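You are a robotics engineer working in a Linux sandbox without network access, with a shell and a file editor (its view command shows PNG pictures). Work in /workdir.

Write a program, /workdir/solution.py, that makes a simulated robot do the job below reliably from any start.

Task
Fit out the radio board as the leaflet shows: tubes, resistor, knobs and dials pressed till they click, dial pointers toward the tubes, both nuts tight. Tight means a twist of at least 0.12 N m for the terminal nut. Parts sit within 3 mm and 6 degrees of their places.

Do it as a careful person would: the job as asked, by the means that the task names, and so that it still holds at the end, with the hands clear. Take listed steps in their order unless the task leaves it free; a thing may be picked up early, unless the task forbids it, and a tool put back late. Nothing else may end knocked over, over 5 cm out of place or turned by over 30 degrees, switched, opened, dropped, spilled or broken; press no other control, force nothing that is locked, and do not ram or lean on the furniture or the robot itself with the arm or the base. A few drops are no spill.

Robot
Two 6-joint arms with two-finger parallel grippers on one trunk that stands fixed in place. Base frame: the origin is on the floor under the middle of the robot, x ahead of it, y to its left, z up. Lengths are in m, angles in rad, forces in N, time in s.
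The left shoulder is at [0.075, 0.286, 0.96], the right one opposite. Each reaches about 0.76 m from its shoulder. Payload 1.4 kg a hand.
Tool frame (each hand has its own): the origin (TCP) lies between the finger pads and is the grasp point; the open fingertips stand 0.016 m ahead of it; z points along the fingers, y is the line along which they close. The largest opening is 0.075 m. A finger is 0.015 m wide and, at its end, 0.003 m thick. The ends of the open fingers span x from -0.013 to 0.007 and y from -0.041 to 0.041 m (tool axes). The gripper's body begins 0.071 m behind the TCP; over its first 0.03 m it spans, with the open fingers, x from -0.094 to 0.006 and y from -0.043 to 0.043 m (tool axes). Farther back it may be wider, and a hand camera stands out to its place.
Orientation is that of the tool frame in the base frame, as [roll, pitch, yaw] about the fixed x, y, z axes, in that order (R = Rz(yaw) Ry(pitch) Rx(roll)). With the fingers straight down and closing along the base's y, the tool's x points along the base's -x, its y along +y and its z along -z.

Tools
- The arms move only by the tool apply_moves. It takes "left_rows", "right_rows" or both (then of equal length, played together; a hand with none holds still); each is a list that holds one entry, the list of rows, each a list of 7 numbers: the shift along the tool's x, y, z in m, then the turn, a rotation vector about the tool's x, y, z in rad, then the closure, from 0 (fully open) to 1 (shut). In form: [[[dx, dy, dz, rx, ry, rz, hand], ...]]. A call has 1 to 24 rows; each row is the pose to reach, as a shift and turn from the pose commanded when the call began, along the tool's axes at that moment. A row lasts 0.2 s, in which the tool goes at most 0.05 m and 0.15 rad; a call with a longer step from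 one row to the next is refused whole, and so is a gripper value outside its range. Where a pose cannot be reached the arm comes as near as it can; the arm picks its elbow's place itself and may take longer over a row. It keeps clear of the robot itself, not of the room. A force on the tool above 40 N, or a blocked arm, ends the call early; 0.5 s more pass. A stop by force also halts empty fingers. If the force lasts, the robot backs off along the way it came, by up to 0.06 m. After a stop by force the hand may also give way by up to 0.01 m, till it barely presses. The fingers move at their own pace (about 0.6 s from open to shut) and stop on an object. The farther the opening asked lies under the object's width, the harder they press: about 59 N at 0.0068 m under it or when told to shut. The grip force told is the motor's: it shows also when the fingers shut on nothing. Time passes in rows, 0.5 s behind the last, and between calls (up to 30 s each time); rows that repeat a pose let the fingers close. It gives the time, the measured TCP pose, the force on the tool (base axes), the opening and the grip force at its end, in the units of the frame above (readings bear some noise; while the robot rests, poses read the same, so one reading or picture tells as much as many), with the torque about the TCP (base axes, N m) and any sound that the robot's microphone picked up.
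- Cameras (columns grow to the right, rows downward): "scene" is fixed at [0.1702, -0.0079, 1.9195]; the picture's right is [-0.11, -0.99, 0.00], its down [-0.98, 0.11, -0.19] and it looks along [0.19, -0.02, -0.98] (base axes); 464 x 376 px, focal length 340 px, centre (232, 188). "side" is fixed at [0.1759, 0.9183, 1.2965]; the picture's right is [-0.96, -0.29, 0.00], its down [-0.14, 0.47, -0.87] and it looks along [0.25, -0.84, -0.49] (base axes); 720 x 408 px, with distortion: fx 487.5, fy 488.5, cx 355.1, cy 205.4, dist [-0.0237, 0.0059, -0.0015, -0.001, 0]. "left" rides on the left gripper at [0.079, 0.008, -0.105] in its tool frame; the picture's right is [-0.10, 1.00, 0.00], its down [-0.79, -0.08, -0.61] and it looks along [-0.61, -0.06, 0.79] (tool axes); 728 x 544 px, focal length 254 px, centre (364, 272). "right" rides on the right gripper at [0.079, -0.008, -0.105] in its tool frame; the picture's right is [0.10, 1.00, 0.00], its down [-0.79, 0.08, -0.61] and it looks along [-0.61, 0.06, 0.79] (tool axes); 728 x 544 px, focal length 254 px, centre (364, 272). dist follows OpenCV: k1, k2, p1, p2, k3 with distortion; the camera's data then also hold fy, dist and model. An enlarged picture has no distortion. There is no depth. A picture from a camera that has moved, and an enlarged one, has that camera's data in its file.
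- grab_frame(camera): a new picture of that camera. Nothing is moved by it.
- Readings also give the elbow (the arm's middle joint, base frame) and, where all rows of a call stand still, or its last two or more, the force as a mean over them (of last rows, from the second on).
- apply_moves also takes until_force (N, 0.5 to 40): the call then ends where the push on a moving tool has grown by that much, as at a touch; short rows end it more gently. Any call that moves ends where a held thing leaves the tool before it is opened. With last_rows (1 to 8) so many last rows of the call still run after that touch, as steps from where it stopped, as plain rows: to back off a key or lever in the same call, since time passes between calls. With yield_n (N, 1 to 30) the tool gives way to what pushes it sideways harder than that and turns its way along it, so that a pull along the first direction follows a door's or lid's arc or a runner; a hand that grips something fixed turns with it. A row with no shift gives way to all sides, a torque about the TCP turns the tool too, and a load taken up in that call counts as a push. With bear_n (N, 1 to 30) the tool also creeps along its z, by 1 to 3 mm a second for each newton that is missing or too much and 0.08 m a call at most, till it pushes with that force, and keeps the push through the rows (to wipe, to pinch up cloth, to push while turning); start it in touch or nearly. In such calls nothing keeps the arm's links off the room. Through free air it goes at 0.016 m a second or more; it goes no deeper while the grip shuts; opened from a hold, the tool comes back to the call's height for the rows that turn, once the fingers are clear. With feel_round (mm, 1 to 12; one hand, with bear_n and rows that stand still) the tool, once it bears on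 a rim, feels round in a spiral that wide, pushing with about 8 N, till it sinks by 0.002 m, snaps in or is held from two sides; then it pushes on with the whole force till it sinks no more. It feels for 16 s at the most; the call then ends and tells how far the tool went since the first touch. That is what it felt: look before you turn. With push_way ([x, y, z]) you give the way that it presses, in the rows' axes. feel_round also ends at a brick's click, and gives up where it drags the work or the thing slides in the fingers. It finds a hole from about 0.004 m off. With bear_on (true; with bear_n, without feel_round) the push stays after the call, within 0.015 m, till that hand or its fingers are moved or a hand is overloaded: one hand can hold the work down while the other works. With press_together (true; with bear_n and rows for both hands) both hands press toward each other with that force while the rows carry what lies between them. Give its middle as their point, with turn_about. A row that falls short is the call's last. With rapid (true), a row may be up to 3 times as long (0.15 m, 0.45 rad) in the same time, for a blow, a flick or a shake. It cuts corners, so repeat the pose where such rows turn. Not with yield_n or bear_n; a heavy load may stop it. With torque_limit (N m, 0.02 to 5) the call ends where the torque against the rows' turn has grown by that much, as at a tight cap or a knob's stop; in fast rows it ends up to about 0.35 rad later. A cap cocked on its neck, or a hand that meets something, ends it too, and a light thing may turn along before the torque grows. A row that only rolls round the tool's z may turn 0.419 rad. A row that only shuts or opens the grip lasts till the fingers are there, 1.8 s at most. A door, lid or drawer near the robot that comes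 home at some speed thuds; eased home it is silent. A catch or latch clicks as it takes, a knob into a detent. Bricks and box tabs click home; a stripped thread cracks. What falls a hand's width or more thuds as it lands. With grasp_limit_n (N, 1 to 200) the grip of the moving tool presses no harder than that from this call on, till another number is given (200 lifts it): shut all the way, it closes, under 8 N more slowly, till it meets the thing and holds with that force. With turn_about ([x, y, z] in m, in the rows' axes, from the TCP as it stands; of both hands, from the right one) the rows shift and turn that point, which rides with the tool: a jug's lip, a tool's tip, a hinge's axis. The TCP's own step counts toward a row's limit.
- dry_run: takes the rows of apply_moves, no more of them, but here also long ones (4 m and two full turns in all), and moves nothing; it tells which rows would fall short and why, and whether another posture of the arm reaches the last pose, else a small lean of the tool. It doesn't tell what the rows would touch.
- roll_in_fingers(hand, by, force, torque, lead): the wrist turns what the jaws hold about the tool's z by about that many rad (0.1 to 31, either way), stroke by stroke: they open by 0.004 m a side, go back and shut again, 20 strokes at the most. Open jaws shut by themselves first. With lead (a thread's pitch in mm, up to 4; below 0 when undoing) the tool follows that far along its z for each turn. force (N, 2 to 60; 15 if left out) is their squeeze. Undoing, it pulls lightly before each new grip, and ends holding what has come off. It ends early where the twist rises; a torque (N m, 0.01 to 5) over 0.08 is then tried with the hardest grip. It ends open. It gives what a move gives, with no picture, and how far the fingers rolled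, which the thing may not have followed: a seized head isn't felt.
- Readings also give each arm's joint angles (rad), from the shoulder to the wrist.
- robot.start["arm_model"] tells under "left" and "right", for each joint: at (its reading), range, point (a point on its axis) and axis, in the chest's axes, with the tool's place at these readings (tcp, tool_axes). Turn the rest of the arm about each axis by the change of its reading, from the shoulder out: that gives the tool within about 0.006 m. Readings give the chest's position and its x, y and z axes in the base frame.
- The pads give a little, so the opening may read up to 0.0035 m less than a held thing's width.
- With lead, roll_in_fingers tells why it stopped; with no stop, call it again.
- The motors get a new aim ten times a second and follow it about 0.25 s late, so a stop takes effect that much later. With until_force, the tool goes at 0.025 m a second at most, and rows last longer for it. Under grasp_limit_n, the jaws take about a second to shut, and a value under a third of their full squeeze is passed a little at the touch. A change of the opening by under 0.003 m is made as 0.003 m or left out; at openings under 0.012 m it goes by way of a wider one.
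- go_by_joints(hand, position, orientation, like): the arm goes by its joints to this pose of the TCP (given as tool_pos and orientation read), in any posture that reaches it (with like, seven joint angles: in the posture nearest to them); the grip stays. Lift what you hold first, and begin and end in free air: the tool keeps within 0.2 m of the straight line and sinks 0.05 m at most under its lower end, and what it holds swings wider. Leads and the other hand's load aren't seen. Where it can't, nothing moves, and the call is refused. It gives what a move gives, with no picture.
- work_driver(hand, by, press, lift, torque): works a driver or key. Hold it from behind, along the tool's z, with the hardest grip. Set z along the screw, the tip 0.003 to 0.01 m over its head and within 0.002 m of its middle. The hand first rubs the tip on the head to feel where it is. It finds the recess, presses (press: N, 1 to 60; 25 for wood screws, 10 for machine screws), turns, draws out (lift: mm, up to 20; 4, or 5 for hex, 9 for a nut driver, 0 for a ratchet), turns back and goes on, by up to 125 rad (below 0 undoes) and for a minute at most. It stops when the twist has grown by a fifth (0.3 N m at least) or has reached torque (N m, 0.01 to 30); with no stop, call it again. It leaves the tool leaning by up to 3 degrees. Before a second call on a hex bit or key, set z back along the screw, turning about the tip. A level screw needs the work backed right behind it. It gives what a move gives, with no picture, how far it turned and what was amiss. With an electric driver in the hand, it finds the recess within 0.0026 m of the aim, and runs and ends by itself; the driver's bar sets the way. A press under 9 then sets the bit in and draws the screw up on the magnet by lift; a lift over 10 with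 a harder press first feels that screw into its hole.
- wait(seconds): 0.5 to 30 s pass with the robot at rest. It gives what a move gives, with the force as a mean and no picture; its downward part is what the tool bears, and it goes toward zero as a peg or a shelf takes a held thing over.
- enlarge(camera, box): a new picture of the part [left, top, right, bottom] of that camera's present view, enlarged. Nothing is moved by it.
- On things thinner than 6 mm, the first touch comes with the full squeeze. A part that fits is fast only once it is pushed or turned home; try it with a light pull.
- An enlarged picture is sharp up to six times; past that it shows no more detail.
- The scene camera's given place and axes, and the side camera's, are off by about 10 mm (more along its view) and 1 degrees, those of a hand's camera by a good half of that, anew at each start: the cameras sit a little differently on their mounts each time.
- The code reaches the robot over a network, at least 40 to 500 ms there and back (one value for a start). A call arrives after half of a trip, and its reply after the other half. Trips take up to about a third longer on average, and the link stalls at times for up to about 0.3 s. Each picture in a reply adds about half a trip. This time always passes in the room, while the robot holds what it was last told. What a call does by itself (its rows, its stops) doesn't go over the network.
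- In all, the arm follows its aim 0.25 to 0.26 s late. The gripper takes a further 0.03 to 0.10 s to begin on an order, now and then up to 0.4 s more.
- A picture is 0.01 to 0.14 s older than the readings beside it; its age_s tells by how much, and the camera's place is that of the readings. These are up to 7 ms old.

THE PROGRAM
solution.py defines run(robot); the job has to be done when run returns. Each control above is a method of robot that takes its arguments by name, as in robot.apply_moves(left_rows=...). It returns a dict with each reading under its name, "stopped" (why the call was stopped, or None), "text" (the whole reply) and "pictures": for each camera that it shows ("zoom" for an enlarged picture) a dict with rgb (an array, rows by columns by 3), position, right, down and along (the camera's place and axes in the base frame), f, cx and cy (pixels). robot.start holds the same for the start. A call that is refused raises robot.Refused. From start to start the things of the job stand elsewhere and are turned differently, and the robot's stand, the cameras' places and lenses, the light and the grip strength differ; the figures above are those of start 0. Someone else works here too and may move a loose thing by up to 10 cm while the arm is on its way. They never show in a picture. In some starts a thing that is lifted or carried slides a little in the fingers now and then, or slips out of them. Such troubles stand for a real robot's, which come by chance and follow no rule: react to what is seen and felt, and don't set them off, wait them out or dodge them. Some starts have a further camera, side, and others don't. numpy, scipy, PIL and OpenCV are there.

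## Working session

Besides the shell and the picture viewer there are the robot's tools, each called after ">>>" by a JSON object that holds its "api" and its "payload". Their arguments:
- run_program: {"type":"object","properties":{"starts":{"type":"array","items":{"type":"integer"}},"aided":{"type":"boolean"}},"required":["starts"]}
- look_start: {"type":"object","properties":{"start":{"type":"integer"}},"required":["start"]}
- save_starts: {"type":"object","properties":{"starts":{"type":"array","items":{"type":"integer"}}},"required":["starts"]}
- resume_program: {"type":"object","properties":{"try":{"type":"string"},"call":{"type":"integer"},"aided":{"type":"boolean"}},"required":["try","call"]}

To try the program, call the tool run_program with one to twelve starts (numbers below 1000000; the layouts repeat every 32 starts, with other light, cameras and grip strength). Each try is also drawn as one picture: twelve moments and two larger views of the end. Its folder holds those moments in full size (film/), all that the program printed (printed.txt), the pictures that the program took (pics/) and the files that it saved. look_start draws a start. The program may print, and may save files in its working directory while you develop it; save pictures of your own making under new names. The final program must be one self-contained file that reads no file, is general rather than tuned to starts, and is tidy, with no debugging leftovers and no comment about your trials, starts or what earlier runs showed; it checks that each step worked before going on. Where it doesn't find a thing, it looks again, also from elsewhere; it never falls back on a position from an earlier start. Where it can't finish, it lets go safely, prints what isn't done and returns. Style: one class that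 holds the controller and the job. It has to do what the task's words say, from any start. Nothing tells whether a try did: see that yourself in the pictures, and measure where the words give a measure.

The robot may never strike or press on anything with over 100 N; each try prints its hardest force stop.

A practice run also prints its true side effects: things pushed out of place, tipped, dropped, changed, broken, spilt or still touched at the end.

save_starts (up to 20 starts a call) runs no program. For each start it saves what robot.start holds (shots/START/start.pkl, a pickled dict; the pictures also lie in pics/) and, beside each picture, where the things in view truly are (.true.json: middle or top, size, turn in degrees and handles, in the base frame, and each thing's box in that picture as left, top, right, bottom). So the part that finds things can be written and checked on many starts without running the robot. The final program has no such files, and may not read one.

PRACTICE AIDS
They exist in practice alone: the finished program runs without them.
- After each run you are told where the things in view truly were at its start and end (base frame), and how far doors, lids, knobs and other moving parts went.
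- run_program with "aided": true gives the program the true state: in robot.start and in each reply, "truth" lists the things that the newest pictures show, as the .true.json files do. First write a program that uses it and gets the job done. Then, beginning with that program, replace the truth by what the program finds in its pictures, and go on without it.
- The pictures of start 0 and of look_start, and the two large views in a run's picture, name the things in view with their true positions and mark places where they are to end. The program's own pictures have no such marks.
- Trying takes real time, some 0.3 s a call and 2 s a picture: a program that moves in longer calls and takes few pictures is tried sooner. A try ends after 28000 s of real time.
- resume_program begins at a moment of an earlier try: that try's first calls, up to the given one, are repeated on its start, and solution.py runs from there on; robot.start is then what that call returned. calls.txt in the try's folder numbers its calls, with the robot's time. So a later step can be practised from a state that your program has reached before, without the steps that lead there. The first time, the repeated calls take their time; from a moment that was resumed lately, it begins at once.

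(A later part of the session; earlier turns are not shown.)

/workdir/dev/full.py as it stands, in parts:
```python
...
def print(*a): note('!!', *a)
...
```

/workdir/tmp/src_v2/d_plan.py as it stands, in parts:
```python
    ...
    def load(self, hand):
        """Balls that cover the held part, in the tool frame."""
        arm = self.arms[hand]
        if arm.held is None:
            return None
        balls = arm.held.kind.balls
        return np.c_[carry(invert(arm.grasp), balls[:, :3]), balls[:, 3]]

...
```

>>> {"api": "run_program", "payload": {"starts": [0,6,7,9]}}

```text
start 0: the program ran to its end; ended at 1522 s after 758 calls; force stops 0; side effects: none; picture: runs/025_start0/film.png
truly, at the start (base frame, m): radio board middle [0.435, -0.05, 0.762], turned -90.0 degrees; green coil middle [0.608, -0.25, 0.768], turned -116.0 degrees; red coil middle [0.596, -0.031, 0.768], turned 5.0 degrees; blue coil middle [0.399, -0.43, 0.768], turned -20.0 degrees; copper shield can middle [0.334, 0.409, 0.773], turned -88.0 degrees; copper shield can middle [0.39, 0.277, 0.773], turned -152.0 degrees; silvered amplifier tube middle [0.594, 0.052, 0.758], turned -160.0 degrees; silvered amplifier tube middle [0.3, 0.214, 0.758], turned -92.0 degrees; silvered amplifier tube middle [0.46, 0.475, 0.758], turned 54.0 degrees; amber detector tube middle [0.666, 0.358, 0.758], turned 30.0 degrees; silvered amplifier tube middle [0.262, 0.037, 0.758], turned -97.0 degrees; tuning dial middle [0.605, -0.143, 0.752], turned 125.0 degrees; tuning dial middle [0.413, -0.508, 0.752], turned 104.0 degrees; rheostat knob middle [0.67, -0.329, 0.75], turned -115.0 degrees; rheostat knob middle [0.29, -0.475, 0.75], turned -32.0 degrees; terminal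 nut middle [0.725, -0.327, 0.746], turned -146.0 degrees
truly, at the end (base frame, m): radio board middle [0.559, -0.381, 0.779], turned 166.0 degrees; green coil middle [0.652, -0.467, 0.756], turned 109.0 degrees; red coil middle [0.708, -0.414, 0.755], turned 112.0 degrees; blue coil middle [0.372, -0.476, 0.755], turned -48.0 degrees; copper shield can middle [0.334, 0.409, 0.773], turned -88.0 degrees; copper shield can middle [0.39, 0.277, 0.773], turned -152.0 degrees; silvered amplifier tube middle [0.676, -0.484, 0.848], turned -24.0 degrees; silvered amplifier tube middle [0.607, -0.458, 0.838], turned 114.0 degrees; silvered amplifier tube middle [0.299, 0.067, 0.785], turned -159.0 degrees; amber detector tube middle [0.293, -0.184, 0.785], turned 31.0 degrees; silvered amplifier tube middle [0.407, -0.373, 0.784], turned -113.0 degrees; tuning dial middle [0.613, -0.153, 0.752], turned 132.0 degrees; tuning dial middle [0.413, -0.509, 0.752], turned 104.0 degrees; rheostat knob middle [0.715, -0.44, 0.75], turned -79.0 degrees; rheostat knob middle [0.29, -0.475, 0.75], turned -32.0 degrees; terminal nut middle [0.74, -0.353, 0.746], turned -120.0 degrees
not done [1, 2, 3, 4, 5, 6, 7, 8, 9, 10, 11, 12, 13, 14, 15, 16] troubles 18 bugs 0

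start 6: the program ran to its end; ended at 1087 s after 705 calls; force stops 3, the hardest at 40 N; side effects: sold harmonica tipped; sold harmonica on the floor; sold harmonica was pushed out of place; radio tube rack was pushed out of place; picture: runs/025_start6/film.png
truly, at the start (base frame, m): radio board middle [0.395, -0.006, 0.762], turned -91.0 degrees; green coil middle [0.547, -0.175, 0.768], turned 59.0 degrees; red coil middle [0.402, -0.286, 0.768], turned -97.0 degrees; blue coil middle [0.574, -0.333, 0.768], turned -7.0 degrees; copper shield can middle [0.231, 0.206, 0.773], turned 145.0 degrees; copper shield can middle [0.272, 0.329, 0.773], turned 158.0 degrees; silvered amplifier tube middle [0.353, 0.326, 0.758], turned -176.0 degrees; silvered amplifier tube middle [0.645, 0.331, 0.758], turned -44.0 degrees; silvered amplifier tube middle [0.572, 0.137, 0.758], turned 37.0 degrees; amber detector tube middle [0.24, 0.054, 0.758], turned -133.0 degrees; silvered amplifier tube middle [0.246, 0.446, 0.758], turned 17.0 degrees; tuning dial middle [0.641, -0.447, 0.752], turned 171.0 degrees; tuning dial middle [0.395, -0.46, 0.752], turned 165.0 degrees; rheostat knob middle [0.374, -0.364, 0.75], turned 82.0 degrees; rheostat knob middle [0.581, 0.025, 0.75], turned -71.0 degrees; terminal nut middle [0.219, -0.159, 0.746], turned 2.0 degrees
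truly, at the end (base frame, m): radio board middle [0.369, 0.451, 0.762], turned -21.0 degrees; green coil middle [0.562, -0.17, 0.755], turned 10.0 degrees; red coil middle [0.381, 0.476, 0.793], turned 139.0 degrees; blue coil middle [0.574, -0.333, 0.768], turned -7.0 degrees; copper shield can middle [0.231, 0.206, 0.773], turned 145.0 degrees; copper shield can middle [0.249, 0.347, 0.773], turned 170.0 degrees; silvered amplifier tube middle [0.326, 0.536, 0.815], turned -82.0 degrees; silvered amplifier tube middle [0.391, 0.511, 0.815], turned -87.0 degrees; silvered amplifier tube middle [0.26, 0.561, 0.815], turned -35.0 degrees; amber detector tube middle [0.242, 0.468, 0.782], turned -121.0 degrees; silvered amplifier tube middle [0.522, 0.461, 0.815], turned -177.0 degrees; tuning dial middle [0.641, -0.447, 0.752], turned 171.0 degrees; tuning dial middle [0.395, -0.46, 0.752], turned 165.0 degrees; rheostat knob middle [0.374, -0.364, 0.75], turned 82.0 degrees; rheostat knob middle [0.581, 0.025, 0.75], turned -71.0 degrees; terminal nut middle [0.219, -0.159, 0.746], turned 2.0 degrees
not done [3, 4, 5, 6, 7, 8, 9, 10, 11, 12, 13, 14, 15, 16] troubles 12 bugs 0

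start 7: the program ran to its end; ended at 1259 s after 743 calls; force stops 0; side effects: none; picture: runs/025_start7/film.png
truly, at the start (base frame, m): radio board middle [0.403, -0.031, 0.762], turned -90.0 degrees; green coil middle [0.395, -0.433, 0.768], turned 139.0 degrees; red coil middle [0.588, -0.289, 0.768], turned 86.0 degrees; blue coil middle [0.558, -0.217, 0.768], turned -129.0 degrees; copper shield can middle [0.34, 0.214, 0.773], turned -66.0 degrees; copper shield can middle [0.425, 0.437, 0.773], turned -137.0 degrees; silvered amplifier tube middle [0.212, 0.353, 0.758], turned 31.0 degrees; silvered amplifier tube middle [0.335, 0.288, 0.758], turned -68.0 degrees; silvered amplifier tube middle [0.555, 0.168, 0.758], turned 172.0 degrees; amber detector tube middle [0.212, 0.032, 0.758], turned -133.0 degrees; silvered amplifier tube middle [0.319, 0.384, 0.758], turned 82.0 degrees; tuning dial middle [0.246, -0.096, 0.752], turned 179.0 degrees; tuning dial middle [0.713, -0.344, 0.752], turned -74.0 degrees; rheostat knob middle [0.394, -0.366, 0.75], turned 111.0 degrees; rheostat knob middle [0.27, -0.491, 0.75], turned -20.0 degrees; terminal nut middle [0.677, -0.509, 0.746], turned 120.0 degrees
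truly, at the end (base frame, m): radio board middle [0.509, 0.021, 0.762], turned -96.0 degrees; green coil middle [0.345, -0.31, 0.755], turned 4.0 degrees; red coil middle [0.588, -0.289, 0.768], turned 86.0 degrees; blue coil middle [0.6, -0.241, 0.755], turned -133.0 degrees; copper shield can middle [0.34, 0.214, 0.773], turned -66.0 degrees; copper shield can middle [0.425, 0.437, 0.773], turned -137.0 degrees; silvered amplifier tube middle [0.605, 0.403, 0.785], turned -1.0 degrees; silvered amplifier tube middle [0.579, 0.084, 0.815], turned -158.0 degrees; silvered amplifier tube middle [0.587, 0.153, 0.815], turned 107.0 degrees; amber detector tube middle [0.274, -0.197, 0.785], turned 154.0 degrees; silvered amplifier tube middle [0.572, 0.014, 0.815], turned 136.0 degrees; tuning dial middle [0.246, -0.096, 0.752], turned 179.0 degrees; tuning dial middle [0.713, -0.344, 0.752], turned -74.0 degrees; rheostat knob middle [0.394, -0.366, 0.75], turned 111.0 degrees; rheostat knob middle [0.27, -0.491, 0.75], turned -20.0 degrees; terminal nut middle [0.677, -0.509, 0.746], turned 120.0 degrees
not done [2, 3, 4, 5, 6, 7, 8, 9, 10, 11, 12, 13, 14, 15, 16] troubles 16 bugs 0

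start 9: the program ran to its end; ended at 922 s after 550 calls; force stops 0; side effects: radio tube rack was pushed out of place; picture: runs/025_start9/film.png
truly, at the start (base frame, m): radio board middle [0.435, -0.05, 0.762], turned -90.0 degrees; green coil middle [0.508, -0.512, 0.768], turned -30.0 degrees; red coil middle [0.687, -0.373, 0.768], turned -147.0 degrees; blue coil middle [0.385, -0.498, 0.768], turned -5.0 degrees; copper shield can middle [0.371, 0.264, 0.773], turned 154.0 degrees; copper shield can middle [0.397, 0.38, 0.773], turned -164.0 degrees; silvered amplifier tube middle [0.292, 0.369, 0.758], turned -163.0 degrees; silvered amplifier tube middle [0.617, 0.309, 0.758], turned -169.0 degrees; silvered amplifier tube middle [0.677, 0.213, 0.758], turned -39.0 degrees; amber detector tube middle [0.583, 0.022, 0.758], turned 89.0 degrees; silvered amplifier tube middle [0.68, 0.411, 0.758], turned -155.0 degrees; tuning dial middle [0.283, -0.235, 0.752], turned 107.0 degrees; tuning dial middle [0.392, -0.359, 0.752], turned -35.0 degrees; rheostat knob middle [0.341, -0.436, 0.75], turned -10.0 degrees; rheostat knob middle [0.28, -0.503, 0.75], turned 127.0 degrees; terminal nut middle [0.407, -0.434, 0.746], turned 113.0 degrees
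truly, at the end (base frame, m): radio board middle [0.416, -0.016, 0.762], turned -88.0 degrees; green coil middle [0.508, -0.512, 0.768], turned -30.0 degrees; red coil middle [0.687, -0.373, 0.768], turned -147.0 degrees; blue coil middle [0.385, -0.498, 0.768], turned -5.0 degrees; copper shield can middle [0.371, 0.264, 0.773], turned 154.0 degrees; copper shield can middle [0.397, 0.38, 0.773], turned -164.0 degrees; silvered amplifier tube middle [0.564, -0.243, 0.785], turned 38.0 degrees; silvered amplifier tube middle [0.565, 0.147, 0.785], turned -52.0 degrees; silvered amplifier tube middle [0.304, -0.177, 0.785], turned 51.0 degrees; amber detector tube middle [0.293, 0.25, 0.758], turned 19.0 degrees; silvered amplifier tube middle [0.543, 0.426, 0.802], turned -122.0 degrees; tuning dial middle [0.283, -0.235, 0.752], turned 107.0 degrees; tuning dial middle [0.392, -0.359, 0.752], turned -35.0 degrees; rheostat knob middle [0.341, -0.436, 0.75], turned -10.0 degrees; rheostat knob middle [0.28, -0.503, 0.75], turned 127.0 degrees; terminal nut middle [0.407, -0.434, 0.746], turned 113.0 degrees
not done [0, 1, 2, 3, 4, 5, 6, 7, 8, 9, 10, 11, 12, 13, 14, 15, 16] troubles 19 bugs 0
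```

```bash
cd /workdir; head -150 runs/025_start0/notes.txt | cut -c1-170
```

```text
6 sight left (0.62 616.02)
8 sight left (0.68 626.19)
10 sight left (0.70 563.26)
12 sight left (0.64 588.64)
15 sight left (0.59 602.46)
17 sight left (0.63 665.15)
19 sight left (0.66 638.25)
22 sight right (0.49 507.33)
24 sight right (0.74 670.36)
26 sight right (0.77 593.24)
29 sight right (0.76 784.35)
32 sight right (0.76 576.90)
35 sight right (0.80 770.11)
37 sight right (0.76 648.71)
67 found green coil ([604.8 -249.7 768.2])
67 found red coil ([592.5 -29.4 768.2])
67 found blue coil ([395.2 -430.3 768.2])
67 found amber tube ([660.0 361.0 758.1])
67 found can ([383.2 278.4 772.8] [325.9 410.8 772.9])
67 found dial ([601.1 -141.2 752.0] [409.3 -508.7 752.0])
67 found silvered tube ([590.1 54.4 758.2] [291.2 214.6 758.1] [254.6 39.4 758.1] [452.7 476.6 758.0])
67 found knob ([666.7 -327.7 749.7] [285.0 -474.6 749.8])
67 found nut ([722.0 -327.2 746.5] [655.3 -506.9 746.5])
67 found resistor ([463.6 -312.5 745.0])
67 == 0 silvered tube t 150.20 cpu 36.53
69 examine right (0.74 0.50) inf [-1.5 3.2 -0.2]
69 plan l:(1735 0.25) r:(959 1.08) direct (0.38 left)
69 grasp left lean 35 to -85 cam 35 tilt 3
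73   see [-0.7 -0.9 -5.0 0.4 0.0 -0.0] 0.73
75   see [-0.5 -0.6 1.1 -0.0 -0.2 -0.0] 0.77
77   see [-0.6 0.1 0.7 0.4 -0.0 0.0] 0.81
78 gripped 36.50 [0.9 -0.1 -0.7]
80   held [1.4 0.1 -1.0 0.3 -0.8 0.0] (0.69 0.69) 0
80 destination 0.08
80 insert lean 51 to -99 cam -51 tilt 0
85   held [-2.3 -0.7 -0.4 -0.8 2.2 0.0] (0.68 0.72) 0
85   board [-0.8 0.8 0.4 -0.1 -0.0 0.1] 0.75 153.22
85  align [-3.2 -2.5 -4.3] [1.1 -2.7 0.0]
87   held [-1.3 -0.3 -0.7 -0.4 1.4 0.0] (0.74 0.60) 0
87   board [-0.5 0.8 0.2 0.0 -0.2 0.1] 0.72 172.66
87  align [-1.4 -0.1 1.1] [0.6 -1.7 0.0]
89   held [-1.5 0.1 -2.6 0.2 0.8 -0.0] (0.67 0.67) 0
89   board [-0.4 0.7 0.5 -0.0 -0.2 0.1] 0.72 180.68
89  align [-1.0 -0.0 -3.8] [-0.4 -1.2 -0.0]
91   held [0.5 -1.1 0.2 -0.8 -0.7 -0.0] (0.62 0.62) 0
91   board [-0.6 0.7 0.3 -0.0 -0.1 0.1] 0.73 171.45
91  align [-1.3 -0.0 -1.5] [0.6 0.1 -0.0]
93   held [-0.6 1.1 -0.8 0.8 1.0 -0.0] (0.66 0.47) 0
93   board [-0.4 0.5 0.3 -0.1 -0.2 0.1] 0.73 172.65
93  align [-1.2 -0.2 -2.2] [-0.3 -1.1 -0.0]
95   held [-0.1 -0.1 -5.8 -0.4 2.3 0.0] (0.60 0.66) 0
95   board [-0.7 0.8 0.4 0.0 -0.2 0.1] 0.72 177.15
95  align [-0.7 0.0 -5.9] [0.1 -2.9 0.0]
98   held [-0.4 1.1 -0.5 0.9 0.4 -0.0] (0.54 0.54) 0
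98   board [-1.0 0.2 -0.7 -0.3 -0.1 -0.0] 0.73 146.37
98  probe [-3.0 -0.6 5.8] (-2.90 -1.40 1.60) (None None)
105   held [15.1 0.7 -0.3 -0.7 -13.8 -0.1] (0.47 0.53) 0
105   board [-3.0 0.1 0.6 0.1 -0.0 -0.1] 0.18 37.93
105   board [-2.0 -4.0 -10.9 -0.4 -0.5 -0.3] 0.66 140.01
105  press 30 False -6.49 (-0.50 2.80 27.50)
109   board [0.1 -1.1 -0.4 -0.1 -0.1 -0.2] 0.70 133.97
109 seated [-0.5 0.1 0.1 0.1 0.9 -0.0] 0.64
109 == 1 silvered tube t 249.60 cpu 40.09
111 examine left (0.75 0.47) inf [2.5 2.4 -0.4]
111 plan l:(1700 0.15) r:(676 1.27) direct (inf left)
111 detour (2.54 left) 0.00
111 grasp left lean 10 to 86 cam -3 tilt 9
114   see [2.1 1.4 0.1 0.6 -0.3 0.0] 0.76
116   see [0.1 -1.8 -0.9 -0.3 0.1 0.0] 0.69
118   see [-0.2 0.2 -0.4 -0.0 0.1 0.0] 0.64
120   see [0.1 1.2 -0.0 0.3 0.1 -0.0] 0.69
122 gripped 37.00 [1.5 -0.8 -0.2]
124   held [-0.5 0.6 1.6 0.8 0.5 -0.0] (0.62 0.63) 0
124 destination 1.56
126   held [-0.3 -0.4 0.3 -0.6 0.1 0.0] (0.57 0.55) 0
132 examine left (0.83 0.46) inf [-0.6 0.7 0.0]
132 plan l:(1851 0.25) r:(0 99.00) direct (1.25 left)
132 grasp left lean 30 to -69 cam 28 tilt 10
135   see [-1.1 2.5 -3.3 0.7 0.1 -0.0] 0.68
137   see [-0.3 0.1 0.8 0.1 -0.1 0.0] 0.73
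139   see [-0.2 -0.0 1.4 -0.2 -0.4 -0.0] 0.78
141   see [-0.7 -0.8 3.2 -0.2 -0.2 -0.0] 0.80
143 gripped 36.70 [0.8 3.5 -4.6]
145   held [0.8 0.7 -0.5 0.8 -0.0 0.0] (0.62 0.56) 0
145 destination 0.60
145 insert lean 57 to 40 cam -57 tilt 0
149   held [-1.0 -0.6 -1.1 -0.5 0.7 0.0] (0.67 0.67) 0
149   board [-2.6 1.6 -0.2 0.1 -0.3 -0.0] 0.63 37.83
149  align [3.0 -4.0 -4.6] [-0.0 -0.7 -0.0]
151   held [0.9 0.4 -1.1 0.3 -0.9 0.0] (0.70 0.70) 0
151   board [-2.6 1.7 -0.6 0.1 -0.2 -0.0] 0.63 57.72
151  align [-0.2 0.4 0.2] [-0.2 0.8 0.0]
154   held [-0.7 -0.3 1.1 -0.2 0.8 0.0] (0.64 0.64) 0
154   board [-2.2 0.1 -1.2 0.1 -0.1 -0.2] 0.60 53.47
154  probe [1.0 -1.0 1.6] (-3.90 8.20 2.80) (None None)
158  press 25 True 0.00 (-0.50 -0.80 18.70)
162   board [-1.1 -0.7 2.0 0.2 0.1 -0.0] 0.53 61.18
162 seated [1.0 0.6 -3.8 0.9 -0.3 0.0] 0.56
162 !! silvered tube: it does not sit right
165 examine left (0.70) inf [5.4 -0.5 0.1]
165 plan l:(1286 0.04) r:(1528 0.00) direct (0.01 right)
165 grasp right lean 43 to 69 cam 43 tilt 1
169   see [-7.2 4.3 -1.2 -0.0 0.1 0.0] 0.50
171   see [-1.8 0.6 1.6 0.1 0.1 -0.0] 0.54
173   see [-1.4 -0.3 0.9 0.1 0.1 -0.0] 0.56
174 gripped 36.20 [-0.8 -1.0 -1.1]
176   held [-0.4 0.6 2.9 -0.1 -0.6 -0.0] (0.42 0.42) 0
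176 destination 0.00
176 insert lean 42 to 78 cam 42 tilt 0
180   held [4.1 -0.4 -1.2 -0.5 -0.5 -0.0] (0.35 0.40) 0
180   board [0.2 -1.8 0.7 0.2 0.3 0.5] 0.78 149.41
180  align [9.2 -4.1 -21.0] [-0.2 -3.5 -0.0]
182   held [0.2 0.5 0.7 -0.3 -0.2 -0.0] (0.40 0.41) 0
182   board [0.1 -1.6 2.5 0.6 0.3 0.5] 0.78 146.00
182  align [7.0 -3.8 -20.3] [-0.2 -1.5 -0.0]
184   held [1.6 0.9 -0.9 0.2 0.5 -0.0] (0.42 0.41) 0
184   board [-0.3 -2.2 3.7 0.8 0.3 0.5] 0.76 146.59
184  align [6.2 -4.0 -21.0] [-0.1 -2.7 -0.0]
186   held [0.2 -0.0 0.3 -0.2 0.5 0.0] (0.43 0.40) 0
186   board [-0.2 -3.6 4.0 0.8 0.4 1.0] 0.76 140.34
186  align [5.9 -3.9 -20.9] [0.0 -3.3 -0.0]
188   held [-0.7 -0.5 0.1 -0.3 0.4 0.0] (0.42 0.42) 0
188   board [-0.7 -1.0 2.6 -0.0 0.1 0.0] 0.14 27.68
188   board [-0.9 -4.5 4.8 0.9 0.5 1.9] 0.68 125.90
188  align [8.5 -4.1 -19.4] [0.9 -3.4 0.0]
190   held [0.9 0.4 -0.1 0.1 -0.4 0.0] (0.41 0.40) 0
190   board [-2.0 -2.5 1.6 0.1 0.0 0.2] 0.12 26.67
190   board [-9.8 -2.0 2.6 0.1 0.2 1.8] 0.17 39.71
190 !! silvered tube: the board does not show where it was
190 destination 0.01
192   held [-0.1 -0.8 -0.1 -0.8 0.1 0.0] (0.36 0.36) 0
198 examine right (0.36) inf [-5.8 11.1 0.0]
200 examine right (0.34) inf [-6.4 -3.8 0.0]
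207 found silvered tube ([505.7 -419.0 789.9])
209 examine right (0.37) inf [8.4 -11.8 0.0]
211 examine right (0.40) inf [10.2 4.3 0.0]
218 found silvered tube ([432.7 -413.7 790.0])
220 examine right (0.42) inf [1.2 2.1 0.2]
222 examine right (0.41) inf [0.2 -0.8 0.1]
252 found silvered tube ([636.9 -456.1 758.3])
254 examine right (0.38 0.47) inf [-0.7 -1.9 -0.0]
256 examine right (0.35 0.34) inf [-21.1 -6.0 0.0]
286 found silvered tube ([448.0 -345.9 785.0])
286 !! silvered tube: it is not to be found
288 examine right (0.45) inf [12.4 -12.2 -0.0]
290 examine right (0.39) inf [11.0 -11.5 -0.0]
296 found silvered tube ([555.1 -372.1 790.0])
298 examine right (0.38) inf [13.8 -2.2 0.0]
300 examine right (0.37) inf [1.5 -13.4 0.0]
308 found silvered tube ([540.2 -433.3 785.0])
```

View /workdir/runs/025_start0/film.png

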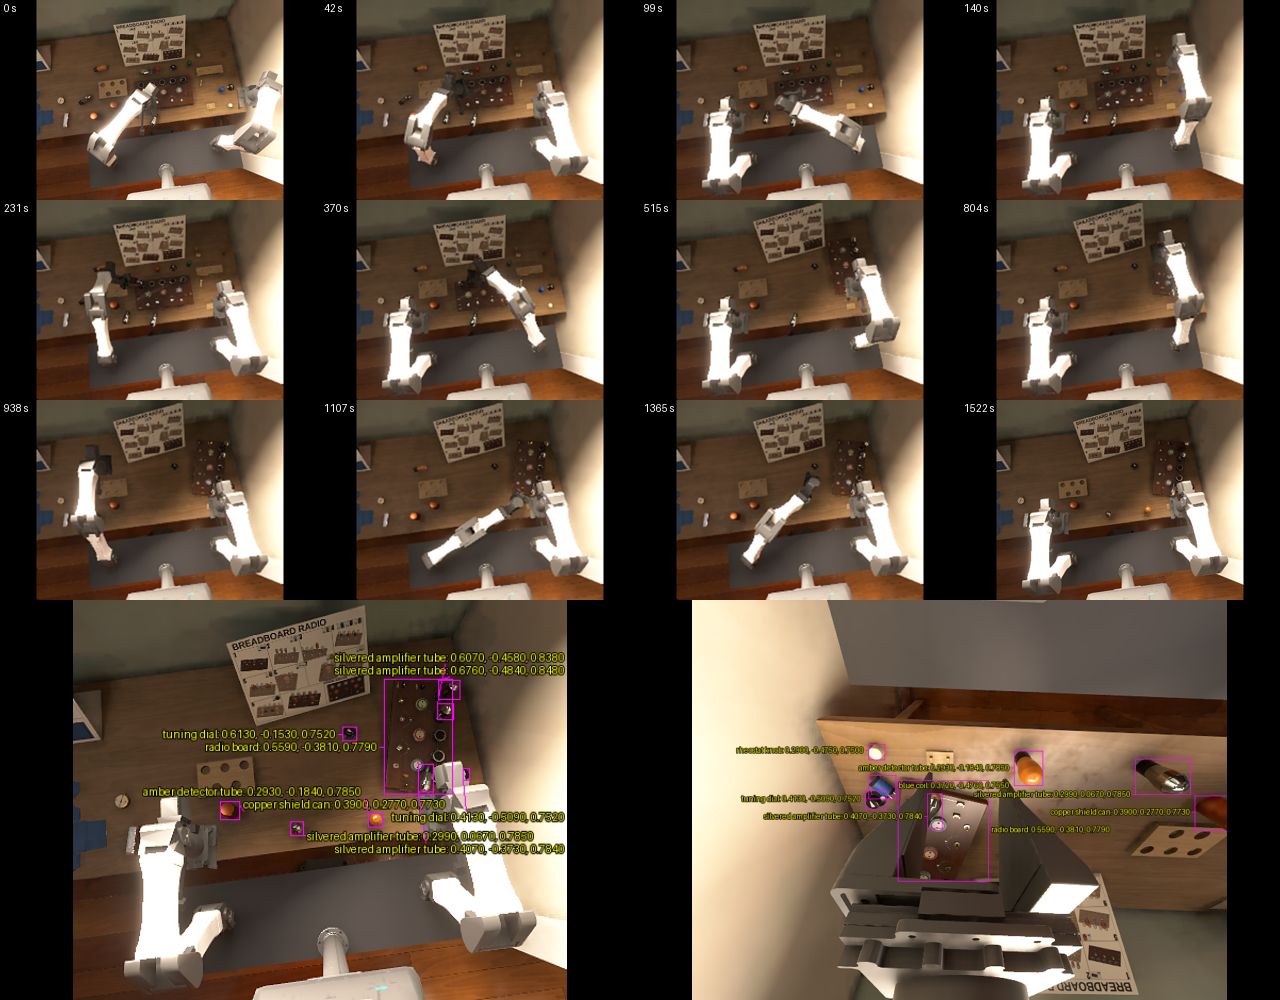

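```bash
cd /workdir; for s in 6; do grep -v "sight\|found\| see " runs/025_start$s/notes.txt | head -150 | cut -c1-120; done
```

```text
67 shut in resistor
69 examine right (0.82 0.82) inf [2.8 -0.9 -0.1]
69 plan l:(0 99.00) r:(703 1.57) direct (inf)
69 detour (8.03 right) 2.38
80 gripped 8.80 [-2.0 -0.8 0.5]
82   held [-1.1 0.0 -2.3 -0.0 -0.6 -0.0] (0.62 0.59) 0
82 destination 5.02
84   held [0.0 -0.0 -0.0 0.0 0.0 -0.0] (0.61 0.63) 0
88 == 0 silvered tube t 171.80 cpu 41.92
91 examine left (0.74 0.52) inf [-0.2 -3.0 -0.4]
91 plan l:(1893 0.15) r:(730 1.58) direct (2.28 right)
91 grasp right lean 33 to 57 cam -18 tilt 27
100 gripped 36.50 [-1.1 0.3 -0.8]
102   held [-0.7 1.0 -0.5 1.0 0.4 -0.0] (0.64 0.63) 0
102 destination 0.33
102 insert lean 65 to 113 cam 65 tilt 0
107   held [-0.6 -0.1 -0.2 -0.3 0.9 0.0] (0.73 0.73) 0
107   board [-1.9 -1.0 0.5 0.0 -0.0 0.3] 0.69 192.48
107  align [5.8 1.0 -4.6] [0.2 -1.6 0.0]
109   held [0.2 0.0 0.0 0.1 -0.2 0.0] (0.73 0.73) 0
109   board [-1.8 -0.9 0.7 0.0 -0.0 0.3] 0.67 181.30
109  align [-0.6 -1.6 -4.5] [-0.5 0.3 0.0]
111   held [-0.5 -0.1 -0.0 -0.0 0.2 0.0] (0.69 0.69) 0
111   board [-1.6 -0.9 0.5 -0.0 -0.1 0.3] 0.71 230.84
111  align [-0.2 1.7 3.6] [0.4 -0.0 0.0]
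113   held [0.5 0.1 0.1 0.1 -0.2 0.0] (0.71 0.71) 0
113   board [-1.8 -0.9 0.4 0.0 -0.1 0.2] 0.71 220.68
113  align [-0.6 0.1 0.9] [-0.1 0.2 0.0]
116   held [0.1 -0.0 -0.1 -0.1 -0.0 -0.0] (0.62 0.62) 0
116   board [-0.5 -1.1 0.0 -0.0 -0.3 0.1] 0.56 145.40
116  probe [-0.2 -0.1 2.0] (-12.50 -4.50 2.80) (None None)
119  press 20 True 0.00 (-3.00 -2.50 15.50)
123   board [-0.2 0.5 0.3 0.1 -0.1 0.0] 0.67 201.42
123 seated [0.6 0.3 1.0 0.6 0.1 -0.0] 0.59
123 == 1 silvered tube t 227.30 cpu 44.74
126 examine left (0.86 0.49) inf [1.4 0.6 -0.1]
126 plan l:(2084 0.09) r:(0 99.00) direct (0.47 left)
126 grasp left lean 30 to -85 cam -26 tilt -13
137 gripped 37.00 [1.0 1.3 0.9]
139   held [0.1 -0.3 0.3 -0.4 -1.3 -0.0] (0.70 0.70) 0
139 destination 0.04
139 insert lean 59 to 25 cam 59 tilt 0
144   held [-0.0 0.2 -0.1 0.2 0.1 -0.0] (0.71 0.72) 0
144   board [-1.9 1.6 0.1 0.2 0.2 0.3] 0.66 144.56
144  align [0.5 -3.8 -3.9] [-0.4 -0.7 -0.0]
146   held [0.2 -0.0 -0.0 -0.1 -0.1 -0.0] (0.74 0.74) 0
146   board [-1.9 1.3 0.1 0.2 0.2 0.3] 0.69 171.61
146  align [0.2 0.6 -0.0] [0.0 0.3 -0.0]
149   held [0.1 -0.0 0.2 0.0 -0.3 0.0] (0.66 0.66) 0
149   board [-1.2 -0.0 -0.2 -0.0 0.3 0.1] 0.72 231.70
149  probe [-0.4 0.1 5.9] (0.90 0.20 0.80) (None None)
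152  press 20 True 0.00 (-2.30 2.70 15.00)
156   board [-0.0 0.1 0.6 0.2 0.1 0.1] 0.71 199.74
156 seated [1.9 -0.7 0.5 -0.4 0.3 0.0] 0.64
156 == 2 silvered tube t 273.20 cpu 47.00
158 examine left (0.70 0.44) inf [0.1 2.2 0.0]
158 plan l:(1892 0.13) r:(0 99.00) direct (0.39 left)
158 grasp left lean 37 to 27 cam 37 tilt 2
168 gripped 36.60 [-0.2 0.2 0.0]
170   held [0.7 -0.2 0.4 -0.0 -0.5 -0.0] (0.66 0.67) 0
170 destination 0.26
170 insert lean 49 to 32 cam -49 tilt 0
175   held [-0.6 -0.5 -0.3 -0.5 0.6 0.0] (0.76 0.74) 0
175   board [-1.6 1.3 0.6 0.1 -0.0 0.2] 0.74 123.64
175  align [2.3 -4.2 -4.8] [0.1 -0.9 0.0]
177   held [-1.6 -0.5 -0.1 -0.5 1.5 0.0] (0.80 0.80) 0
177   board [-1.8 1.3 0.5 0.1 -0.0 0.2] 0.79 144.13
177  align [1.0 -0.6 -1.4] [0.5 -1.6 0.0]
179   held [-1.0 -0.9 -0.1 -0.8 1.0 0.0] (0.80 0.80) 0
179   board [-1.5 1.4 0.7 0.1 -0.1 0.2] 0.79 156.19
179  align [1.2 -0.8 -0.0] [0.6 -1.4 0.0]
181   held [-1.5 0.4 0.4 0.3 1.3 -0.0] (0.78 0.78) 0
181   board [-1.7 1.1 0.7 0.2 -0.0 0.2] 0.77 157.65
181  align [1.2 -0.7 -0.6] [0.4 -2.0 0.0]
183   held [-0.2 -0.3 -0.2 -0.3 0.3 0.0] (0.79 0.81) 0
183   board [-1.6 1.3 0.6 0.2 -0.0 0.2] 0.76 164.07
183  align [1.3 -0.9 1.2] [0.5 -1.4 0.0]
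185   held [0.1 -0.4 -0.1 -0.3 -0.1 -0.0] (0.70 0.73) 0
185   board [-1.4 1.1 1.0 0.2 -0.0 0.2] 0.76 164.65
185  align [0.1 -0.9 -1.2] [0.3 -0.7 0.0]
188   held [-0.2 0.7 -0.2 0.6 0.3 -0.0] (0.78 0.79) 0
188   board [-2.0 0.4 0.0 0.0 -0.0 0.2] 0.73 134.23
188  probe [0.8 -0.5 13.9] (0.50 -3.90 5.00) (None None)
191   held [0.3 -0.2 0.2 -0.2 -0.4 -0.0] (0.67 0.75) 0
191   board [-1.7 1.2 0.9 0.2 -0.0 0.2] 0.76 164.83
191  align [-0.1 -1.0 -0.1] [-0.2 -0.4 -0.0]
193   held [1.8 -0.5 -0.2 -0.4 -1.6 -0.0] (0.70 0.73) 0
193   board [-1.6 1.5 0.8 0.1 -0.0 0.2] 0.76 164.72
193  align [-0.0 2.3 0.3] [0.7 1.4 -0.0]
195   held [-2.2 0.6 -0.6 0.4 2.3 -0.0] (0.74 0.75) 0
195   board [-1.6 1.2 1.0 0.2 -0.0 0.2] 0.78 161.47
195  align [1.8 -0.9 -0.1] [-0.0 -2.0 -0.0]
197   held [0.1 0.4 0.7 0.3 -0.4 0.0] (0.74 0.51) 0
197   board [-2.0 1.2 0.9 0.1 0.0 0.2] 0.76 165.49
197  align [0.1 -1.0 0.5] [-0.6 -0.7 -0.0]
199   held [5.7 -0.6 0.5 -0.3 -5.3 -0.0] (0.68 0.76) 0
199   board [-1.6 1.3 1.0 0.1 -0.0 0.2] 0.74 168.66
199  align [-4.5 3.9 -3.2] [-0.3 5.3 0.0]
201   held [-0.3 0.7 0.2 0.7 0.2 -0.0] (0.78 0.77) 0
201   board [-1.8 1.2 0.8 0.1 -0.1 0.2] 0.78 162.71
201  align [-0.0 2.0 2.1] [-0.4 2.4 0.0]
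204   held [-0.1 0.2 0.1 0.2 0.1 -0.0] (0.76 0.78) 0
204   board [-1.6 0.5 -0.1 -0.0 -0.1 0.3] 0.75 136.21
204  probe [-2.1 1.8 14.7] (-0.20 -0.20 5.30) (None None)
207   held [-0.1 0.1 -0.1 0.1 0.2 -0.0] (0.74 0.74) 0
207   board [-1.7 0.9 0.9 0.1 -0.0 0.2] 0.76 172.67
207  align [-3.1 3.4 3.3] [-0.6 2.3 0.0]
209   held [-0.1 0.1 -0.0 0.1 0.1 -0.0] (0.76 0.77) 0
209   board [-1.7 1.4 0.7 0.1 -0.1 0.2] 0.75 131.80
209  align [-0.0 -1.3 -1.1] [-0.3 -0.2 -0.0]
211   held [-0.1 -0.1 0.0 -0.1 0.1 0.0] (0.78 0.77) 0
211   board [-1.5 1.3 1.0 0.1 0.0 0.2] 0.76 134.36
211  align [0.2 -0.1 -1.1] [-0.1 -0.2 -0.0]
214   held [0.2 0.1 0.1 0.1 -0.2 0.0] (0.82 0.83) 0
214   board [-0.6 -0.7 0.6 -0.0 0.0 -0.1] 0.75 99.90
214  probe [0.3 0.0 2.9] (2.60 -3.50 2.20) (None None)
217  press 20 True 0.00 (-2.00 2.40 15.50)
221   board [-0.5 -0.5 1.2 0.2 0.1 -0.0] 0.68 122.52
221 seated [-1.4 -0.1 1.4 0.1 0.8 -0.0] 0.77
221 == 3 silvered tube t 354.70 cpu 51.66
224 examine left (0.71 0.53) inf [2.4 0.1 0.0]
224 plan l:(2070 0.06) r:(0 99.00) direct (inf left)
224 detour (1.46 left) 0.00
224 grasp left lean 6 to -161 cam -3 tilt 6
236 gripped 37.00 [1.5 -0.8 -1.4]
238   held [0.7 2.0 0.1 1.4 0.8 -0.0] (0.56 0.57) 0
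238 destination 1.18
241   held [-0.2 0.1 0.3 0.7 -0.7 0.0] (0.63 0.64) 0
247 examine left (0.78 0.43) inf [1.8 -0.8 0.0]
247 plan l:(2106 0.05) r:(0 99.00) direct (0.28 left)
247 grasp left lean 28 to -97 cam -28 tilt 2
255 gripped 36.80 [-0.1 -0.3 -1.0]
257   held [-0.2 -0.3 -0.3 -0.3 -0.2 -0.0] (0.68 0.68) 0
257 destination 0.07
257 insert lean 58 to -50 cam 58 tilt 0
262   held [0.9 -0.2 -0.1 0.6 0.2 -0.0] (0.66 0.67) 0
262   board [-0.5 1.2 0.3 0.1 -0.4 0.1] 0.70 114.68
262  align [-1.1 -2.7 -6.1] [-1.0 -1.2 -0.0]
264   held [0.2 -0.2 -0.0 -0.2 -0.1 -0.0] (0.66 0.67) 0
264   board [-0.0 1.2 0.8 0.0 -0.1 0.2] 0.70 133.18
264  align [-0.8 -1.3 -0.5] [0.3 0.3 -0.0]
266   held [0.0 0.0 -0.0 0.3 0.2 -0.0] (0.67 0.65) 0
266   board [0.2 1.1 0.6 0.1 -0.1 0.2] 0.71 135.99
266  align [-0.4 0.1 1.1] [0.0 -0.1 0.0]
269   held [0.7 -0.3 0.0 -0.2 -0.5 -0.0] (0.60 0.60) 0
269   board [-1.1 0.5 -0.2 0.1 -0.0 0.1] 0.68 154.51
269  probe [1.5 1.0 7.1] (3.50 -3.50 2.20) (None None)
271 !! silvered tube: stopped in row 3 (left hand): the arm was blocked; the commanded pose is now the measured one
273 destination 0.08
275   held [-1.3 0.5 -0.4 0.1 1.4 -0.0] (0.70 0.70) 0
```

```bash
cd /workdir; cat > dev/lg.py <<'E'
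import pickle,sys,numpy as np
np.set_printoptions(precision=2,suppress=True,linewidth=200)
D=pickle.load(open(f'runs/{sys.argv[1]}/log.pkl','rb')); a,b=int(sys.argv[2]),int(sys.argv[3])
for e in D['log']:
    r=e['reply']
    if a<=e['n']<=b and (len(sys.argv)<5 or r.get('heard') or r.get('stopped')):
        h='left' if 'left_rows' in e['kw'] or e['kw'].get('camera')=='left' or e['kw'].get('hand')=='left' else 'right'
        rows=e['kw'].get(h+'_rows')
        print(e['n'],e['name'][:7],h[0],len(rows[0]) if rows else '',r.get('time_s'),r.get(h+'_wrist_force'),r.get(h+'_width'),r.get(h+'_gripper_force'),r.get('heard') or '',r.get('stopped') or '')
E
python dev/lg.py 025_start0 94 110;  for s in 0 6 7 9; do echo; python dev/lg.py 025_start$s 0 400 x; done
```

```text
94 apply_m l 7 229.2 [-0.8, -0.5, 0.1] 0.0365 59.2  
95 enlarge l  None None None None  
96 apply_m l 2 231.3 [-1.9, -1.2, -0.3] 0.0365 58.6  
97 apply_m l 4 233.1 [-2.9, -1.4, 1.6] 0.0365 58.6  
98 enlarge l  None None None None  
99 apply_m l 2 235.2 [3.0, 0.4, 5.8] 0.0365 58.5  
100 apply_m l 3 236.8 [-3.8, 1.7, 11.7] 0.0365 58.9  
101 apply_m l 3 238.4 [-1.8, 1.0, 15.1] 0.0365 58.7  
102 apply_m l 3 239.9 [4.5, 1.0, 19.6] 0.0365 58.4  
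103 apply_m l 3 241.5 [1.0, 1.7, 23.6] 0.0365 59.0  
104 apply_m l 3 243.1 [-0.5, 2.8, 27.5] 0.0367 58.7  
105 enlarge l  None None None None  
106 apply_m l 6 246.1 [1.7, 3.0, -1.0] 0.0367 58.6  
107 apply_m l 1 247.5 [-4.3, 0.0, 0.5] 0.0508 0.1  
108 apply_m l 6 249.6 [-4.7, -1.2, 0.5] 0.0508 0.0  
109 enlarge l  None None None None  
110 apply_m l 17 254.8 [-4.5, 2.4, 1.9] 0.0508 0.1  

158 apply_m l 3 331.2 [-0.5, -0.8, 18.7] 0.0367 59.1 snap 

119 apply_m r 3 223.1 [-3.0, -2.5, 15.5] 0.0363 53.4 snap 
152 apply_m l 3 268.9 [-2.3, 2.7, 15.0] 0.037 52.7 snap 
217 apply_m l 3 350.4 [-2.0, 2.4, 15.5] 0.0366 53.0 snap 
271 apply_m l 3 429.1 [0.6, -0.5, 0.2] 0.0368 52.9  stopped in row 3 (left hand): the arm was blocked; the commanded pose is now the measured one
324 apply_m l 3 498.0 [0.9, -2.1, 0.1] 0.0366 52.9 snap stopped in row 3 (left hand): the arm was blocked; the commanded pose is now the measured one
327 apply_m l 20 505.9 [-1.1, -0.7, 0.3] 0.037 52.8  stopped in row 20 (left hand): the force on the tool passed its limit at 40 N (the readings are from after the stop); the commanded pose is now the measured one
366 apply_m l 1 565.0 [0.7, 0.1, 0.5] 0.0498 0.1  stopped in row 1 (left hand): the force on the tool passed its limit at 40 N (the readings are from after the stop); the commanded pose is now the measured one
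388 apply_m l 2 605.5 [-0.2, 0.2, -0.5] 0.0498 0.0  stopped in row 2 (left hand): the force on the tool passed its limit at 40 N (the readings are from after the stop); the commanded pose is now the measured one

107 apply_m l 3 202.5 [1.5, -1.1, 19.2] 0.0367 50.6 snap 
159 apply_m l 3 266.4 [0.4, -2.2, 10.9] 0.0371 49.2 snap 
189 apply_m l 3 307.4 [1.3, 2.0, 0.3] 0.0367 50.1 snap stopped in row 3 (left hand): the arm was blocked; the commanded pose is now the measured one
294 apply_m l 20 525.9 [-0.3, 0.5, -0.1] 0.0 39.1  stopped in row 8 (left hand): the held thing left the tool; the commanded pose is now the measured one

125 apply_m l 3 234.9 [0.3, -1.9, 0.7] 0.0365 54.6 snap stopped in row 3 (left hand): the arm was blocked; the commanded pose is now the measured one
128 apply_m l 24 242.9 [0.1, 1.1, 0.6] 0.0 42.7  stopped in row 16 (left hand): the held thing left the tool; the commanded pose is now the measured one
155 apply_m l 10 296.8 [-7.9, 3.2, -1.4] 0.0356 55.1 pop 
```

```bash
cd /workdir; python - <<'E'
import pickle,collections
D=pickle.load(open('runs/025_start6/log.pkl','rb'))
print(collections.Counter((e['name'],tuple(e['pics'])) for e in D['log']))
for e in D['log']:
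    if e['n'] in (270,271,272,324): print(e['n'],e['name'],{k:v for k,v in e['reply'].items() if k.startswith('left') or k in('heard','stopped','time_s')}, e['reply']['text'][:300] if e['n']==271 else '')
E
ls runs/025_start6 | head -30; ls runs/025_start6/pics | wc -l; du -sh runs; df -h . | tail -1; ls -la --time-style=full-iso runs/025_start*/notes.txt
```

```text
Counter({('apply_moves', ()): 445, ('enlarge', ('zoom',)): 253, ('go_by_joints', ()): 7})
270 apply_moves {'stopped': None, 'time_s': 427.4, 'left_tool_pos': [0.4593, -0.1368, 0.8339], 'left_orientation': [-3.093, 0.981, 2.336], 'left_wrist_force': [0.5, 0.6, 5.5], 'left_ft_torque': [0.12, 0.09, 0.01], 'left_width': 0.0368, 'left_gripper_force': 53.6, 'left_joint angles': [0.819, 0.792, 0.0, 1.613, -0.244, 1.534, 0.007], 'left_elbow': [0.202, 0.148, 1.1449], "left joints allow a turn about the tool's z of": [2.094, -2.094]} 
271 apply_moves {'stopped': 'stopped in row 3 (left hand): the arm was blocked; the commanded pose is now the measured one', 'time_s': 429.1, 'left_tool_pos': [0.4598, -0.1381, 0.8357], 'left_orientation': [-3.094, 0.988, 2.333], 'left_wrist_force': [0.6, -0.5, 0.2], 'left_ft_torque': [-0.07, -0.04, -0.01], 'left_width': 0.0368, 'left_gripper_force': 52.9, 'left_joint angles': [0.82, 0.791, 0.0, 1.613, -0.25, 1.532, 0.007], 'left_elbow': [0.202, 0.148, 1.146], "left joints allow a turn about the tool's z of": [2.094, -2.094]} time_s: 429.1
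left_tool_pos: [0.4598, -0.1381, 0.8357]
left_orientation: [-3.094, 0.988, 2.333]
left_wrist_force: [0.6, -0.5, 0.2]
left_ft_torque: [-0.07, -0.04, -0.01]
left_width: 0.0368
left_gripper_force: 52.9
left_joint angles: [0.82, 0.791, 0.0, 1.613, -0.25, 1.532, 0.007]
left_elbow: [0.202, 0
272 go_by_joints {'stopped': None, 'time_s': 429.9, 'left_tool_pos': [0.4596, -0.1384, 0.8359], 'left_orientation': [-3.093, 0.99, 2.334], 'left_wrist_force': [0.7, -0.7, 0.2], 'left_ft_torque': [0.03, 0.05, 0.0], 'left_width': 0.0368, 'left_gripper_force': 53.0, 'left_joint angles': [0.82, 0.791, 0.0, 1.614, -0.253, 1.532, 0.007], 'left_elbow': [0.202, 0.148, 1.146]} 
324 apply_moves {'stopped': 'stopped in row 3 (left hand): the arm was blocked; the commanded pose is now the measured one', 'time_s': 498.0, 'left_tool_pos': [0.4565, -0.1369, 0.8344], 'left_orientation': [-3.11, 0.724, 2.395], 'left_wrist_force': [0.9, -2.1, 0.1], 'left_ft_torque': [0.18, 0.05, 0.06], 'left_width': 0.0366, 'left_gripper_force': 52.9, 'left_joint angles': [0.836, 0.89, 0.0, 1.253, 0.274, 1.599, 0.066], 'left_elbow': [0.2109, 0.133, 1.1259], "left joints allow a turn about the tool's z of": [2.094, -1.92], 'heard': 'snap'} 
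calls.txt
ck_123.pkl
ck_156.pkl
ck_221.pkl
ck_349.pkl
ck_478.pkl
ck_598.pkl
ck_67.pkl
ck_88.pkl
film
film.png
log.pkl
notes.txt
pics
printed.txt
solution.py
514
1.6G	runs
/dev/vda        252G  3.8G   78G   5% /
-rw-r--r-- 1 agent agent 17143 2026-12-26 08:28:45.268666060 +0000 runs/025_start0/notes.txt
-rw-r--r-- 1 agent agent 20079 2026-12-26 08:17:56.243010775 +0000 runs/025_start6/notes.txt
-rw-r--r-- 1 agent agent 18483 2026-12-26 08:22:53.899472033 +0000 runs/025_start7/notes.txt
-rw-r--r-- 1 agent agent 15272 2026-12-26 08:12:08.592395036 +0000 runs/025_start9/notes.txt
```

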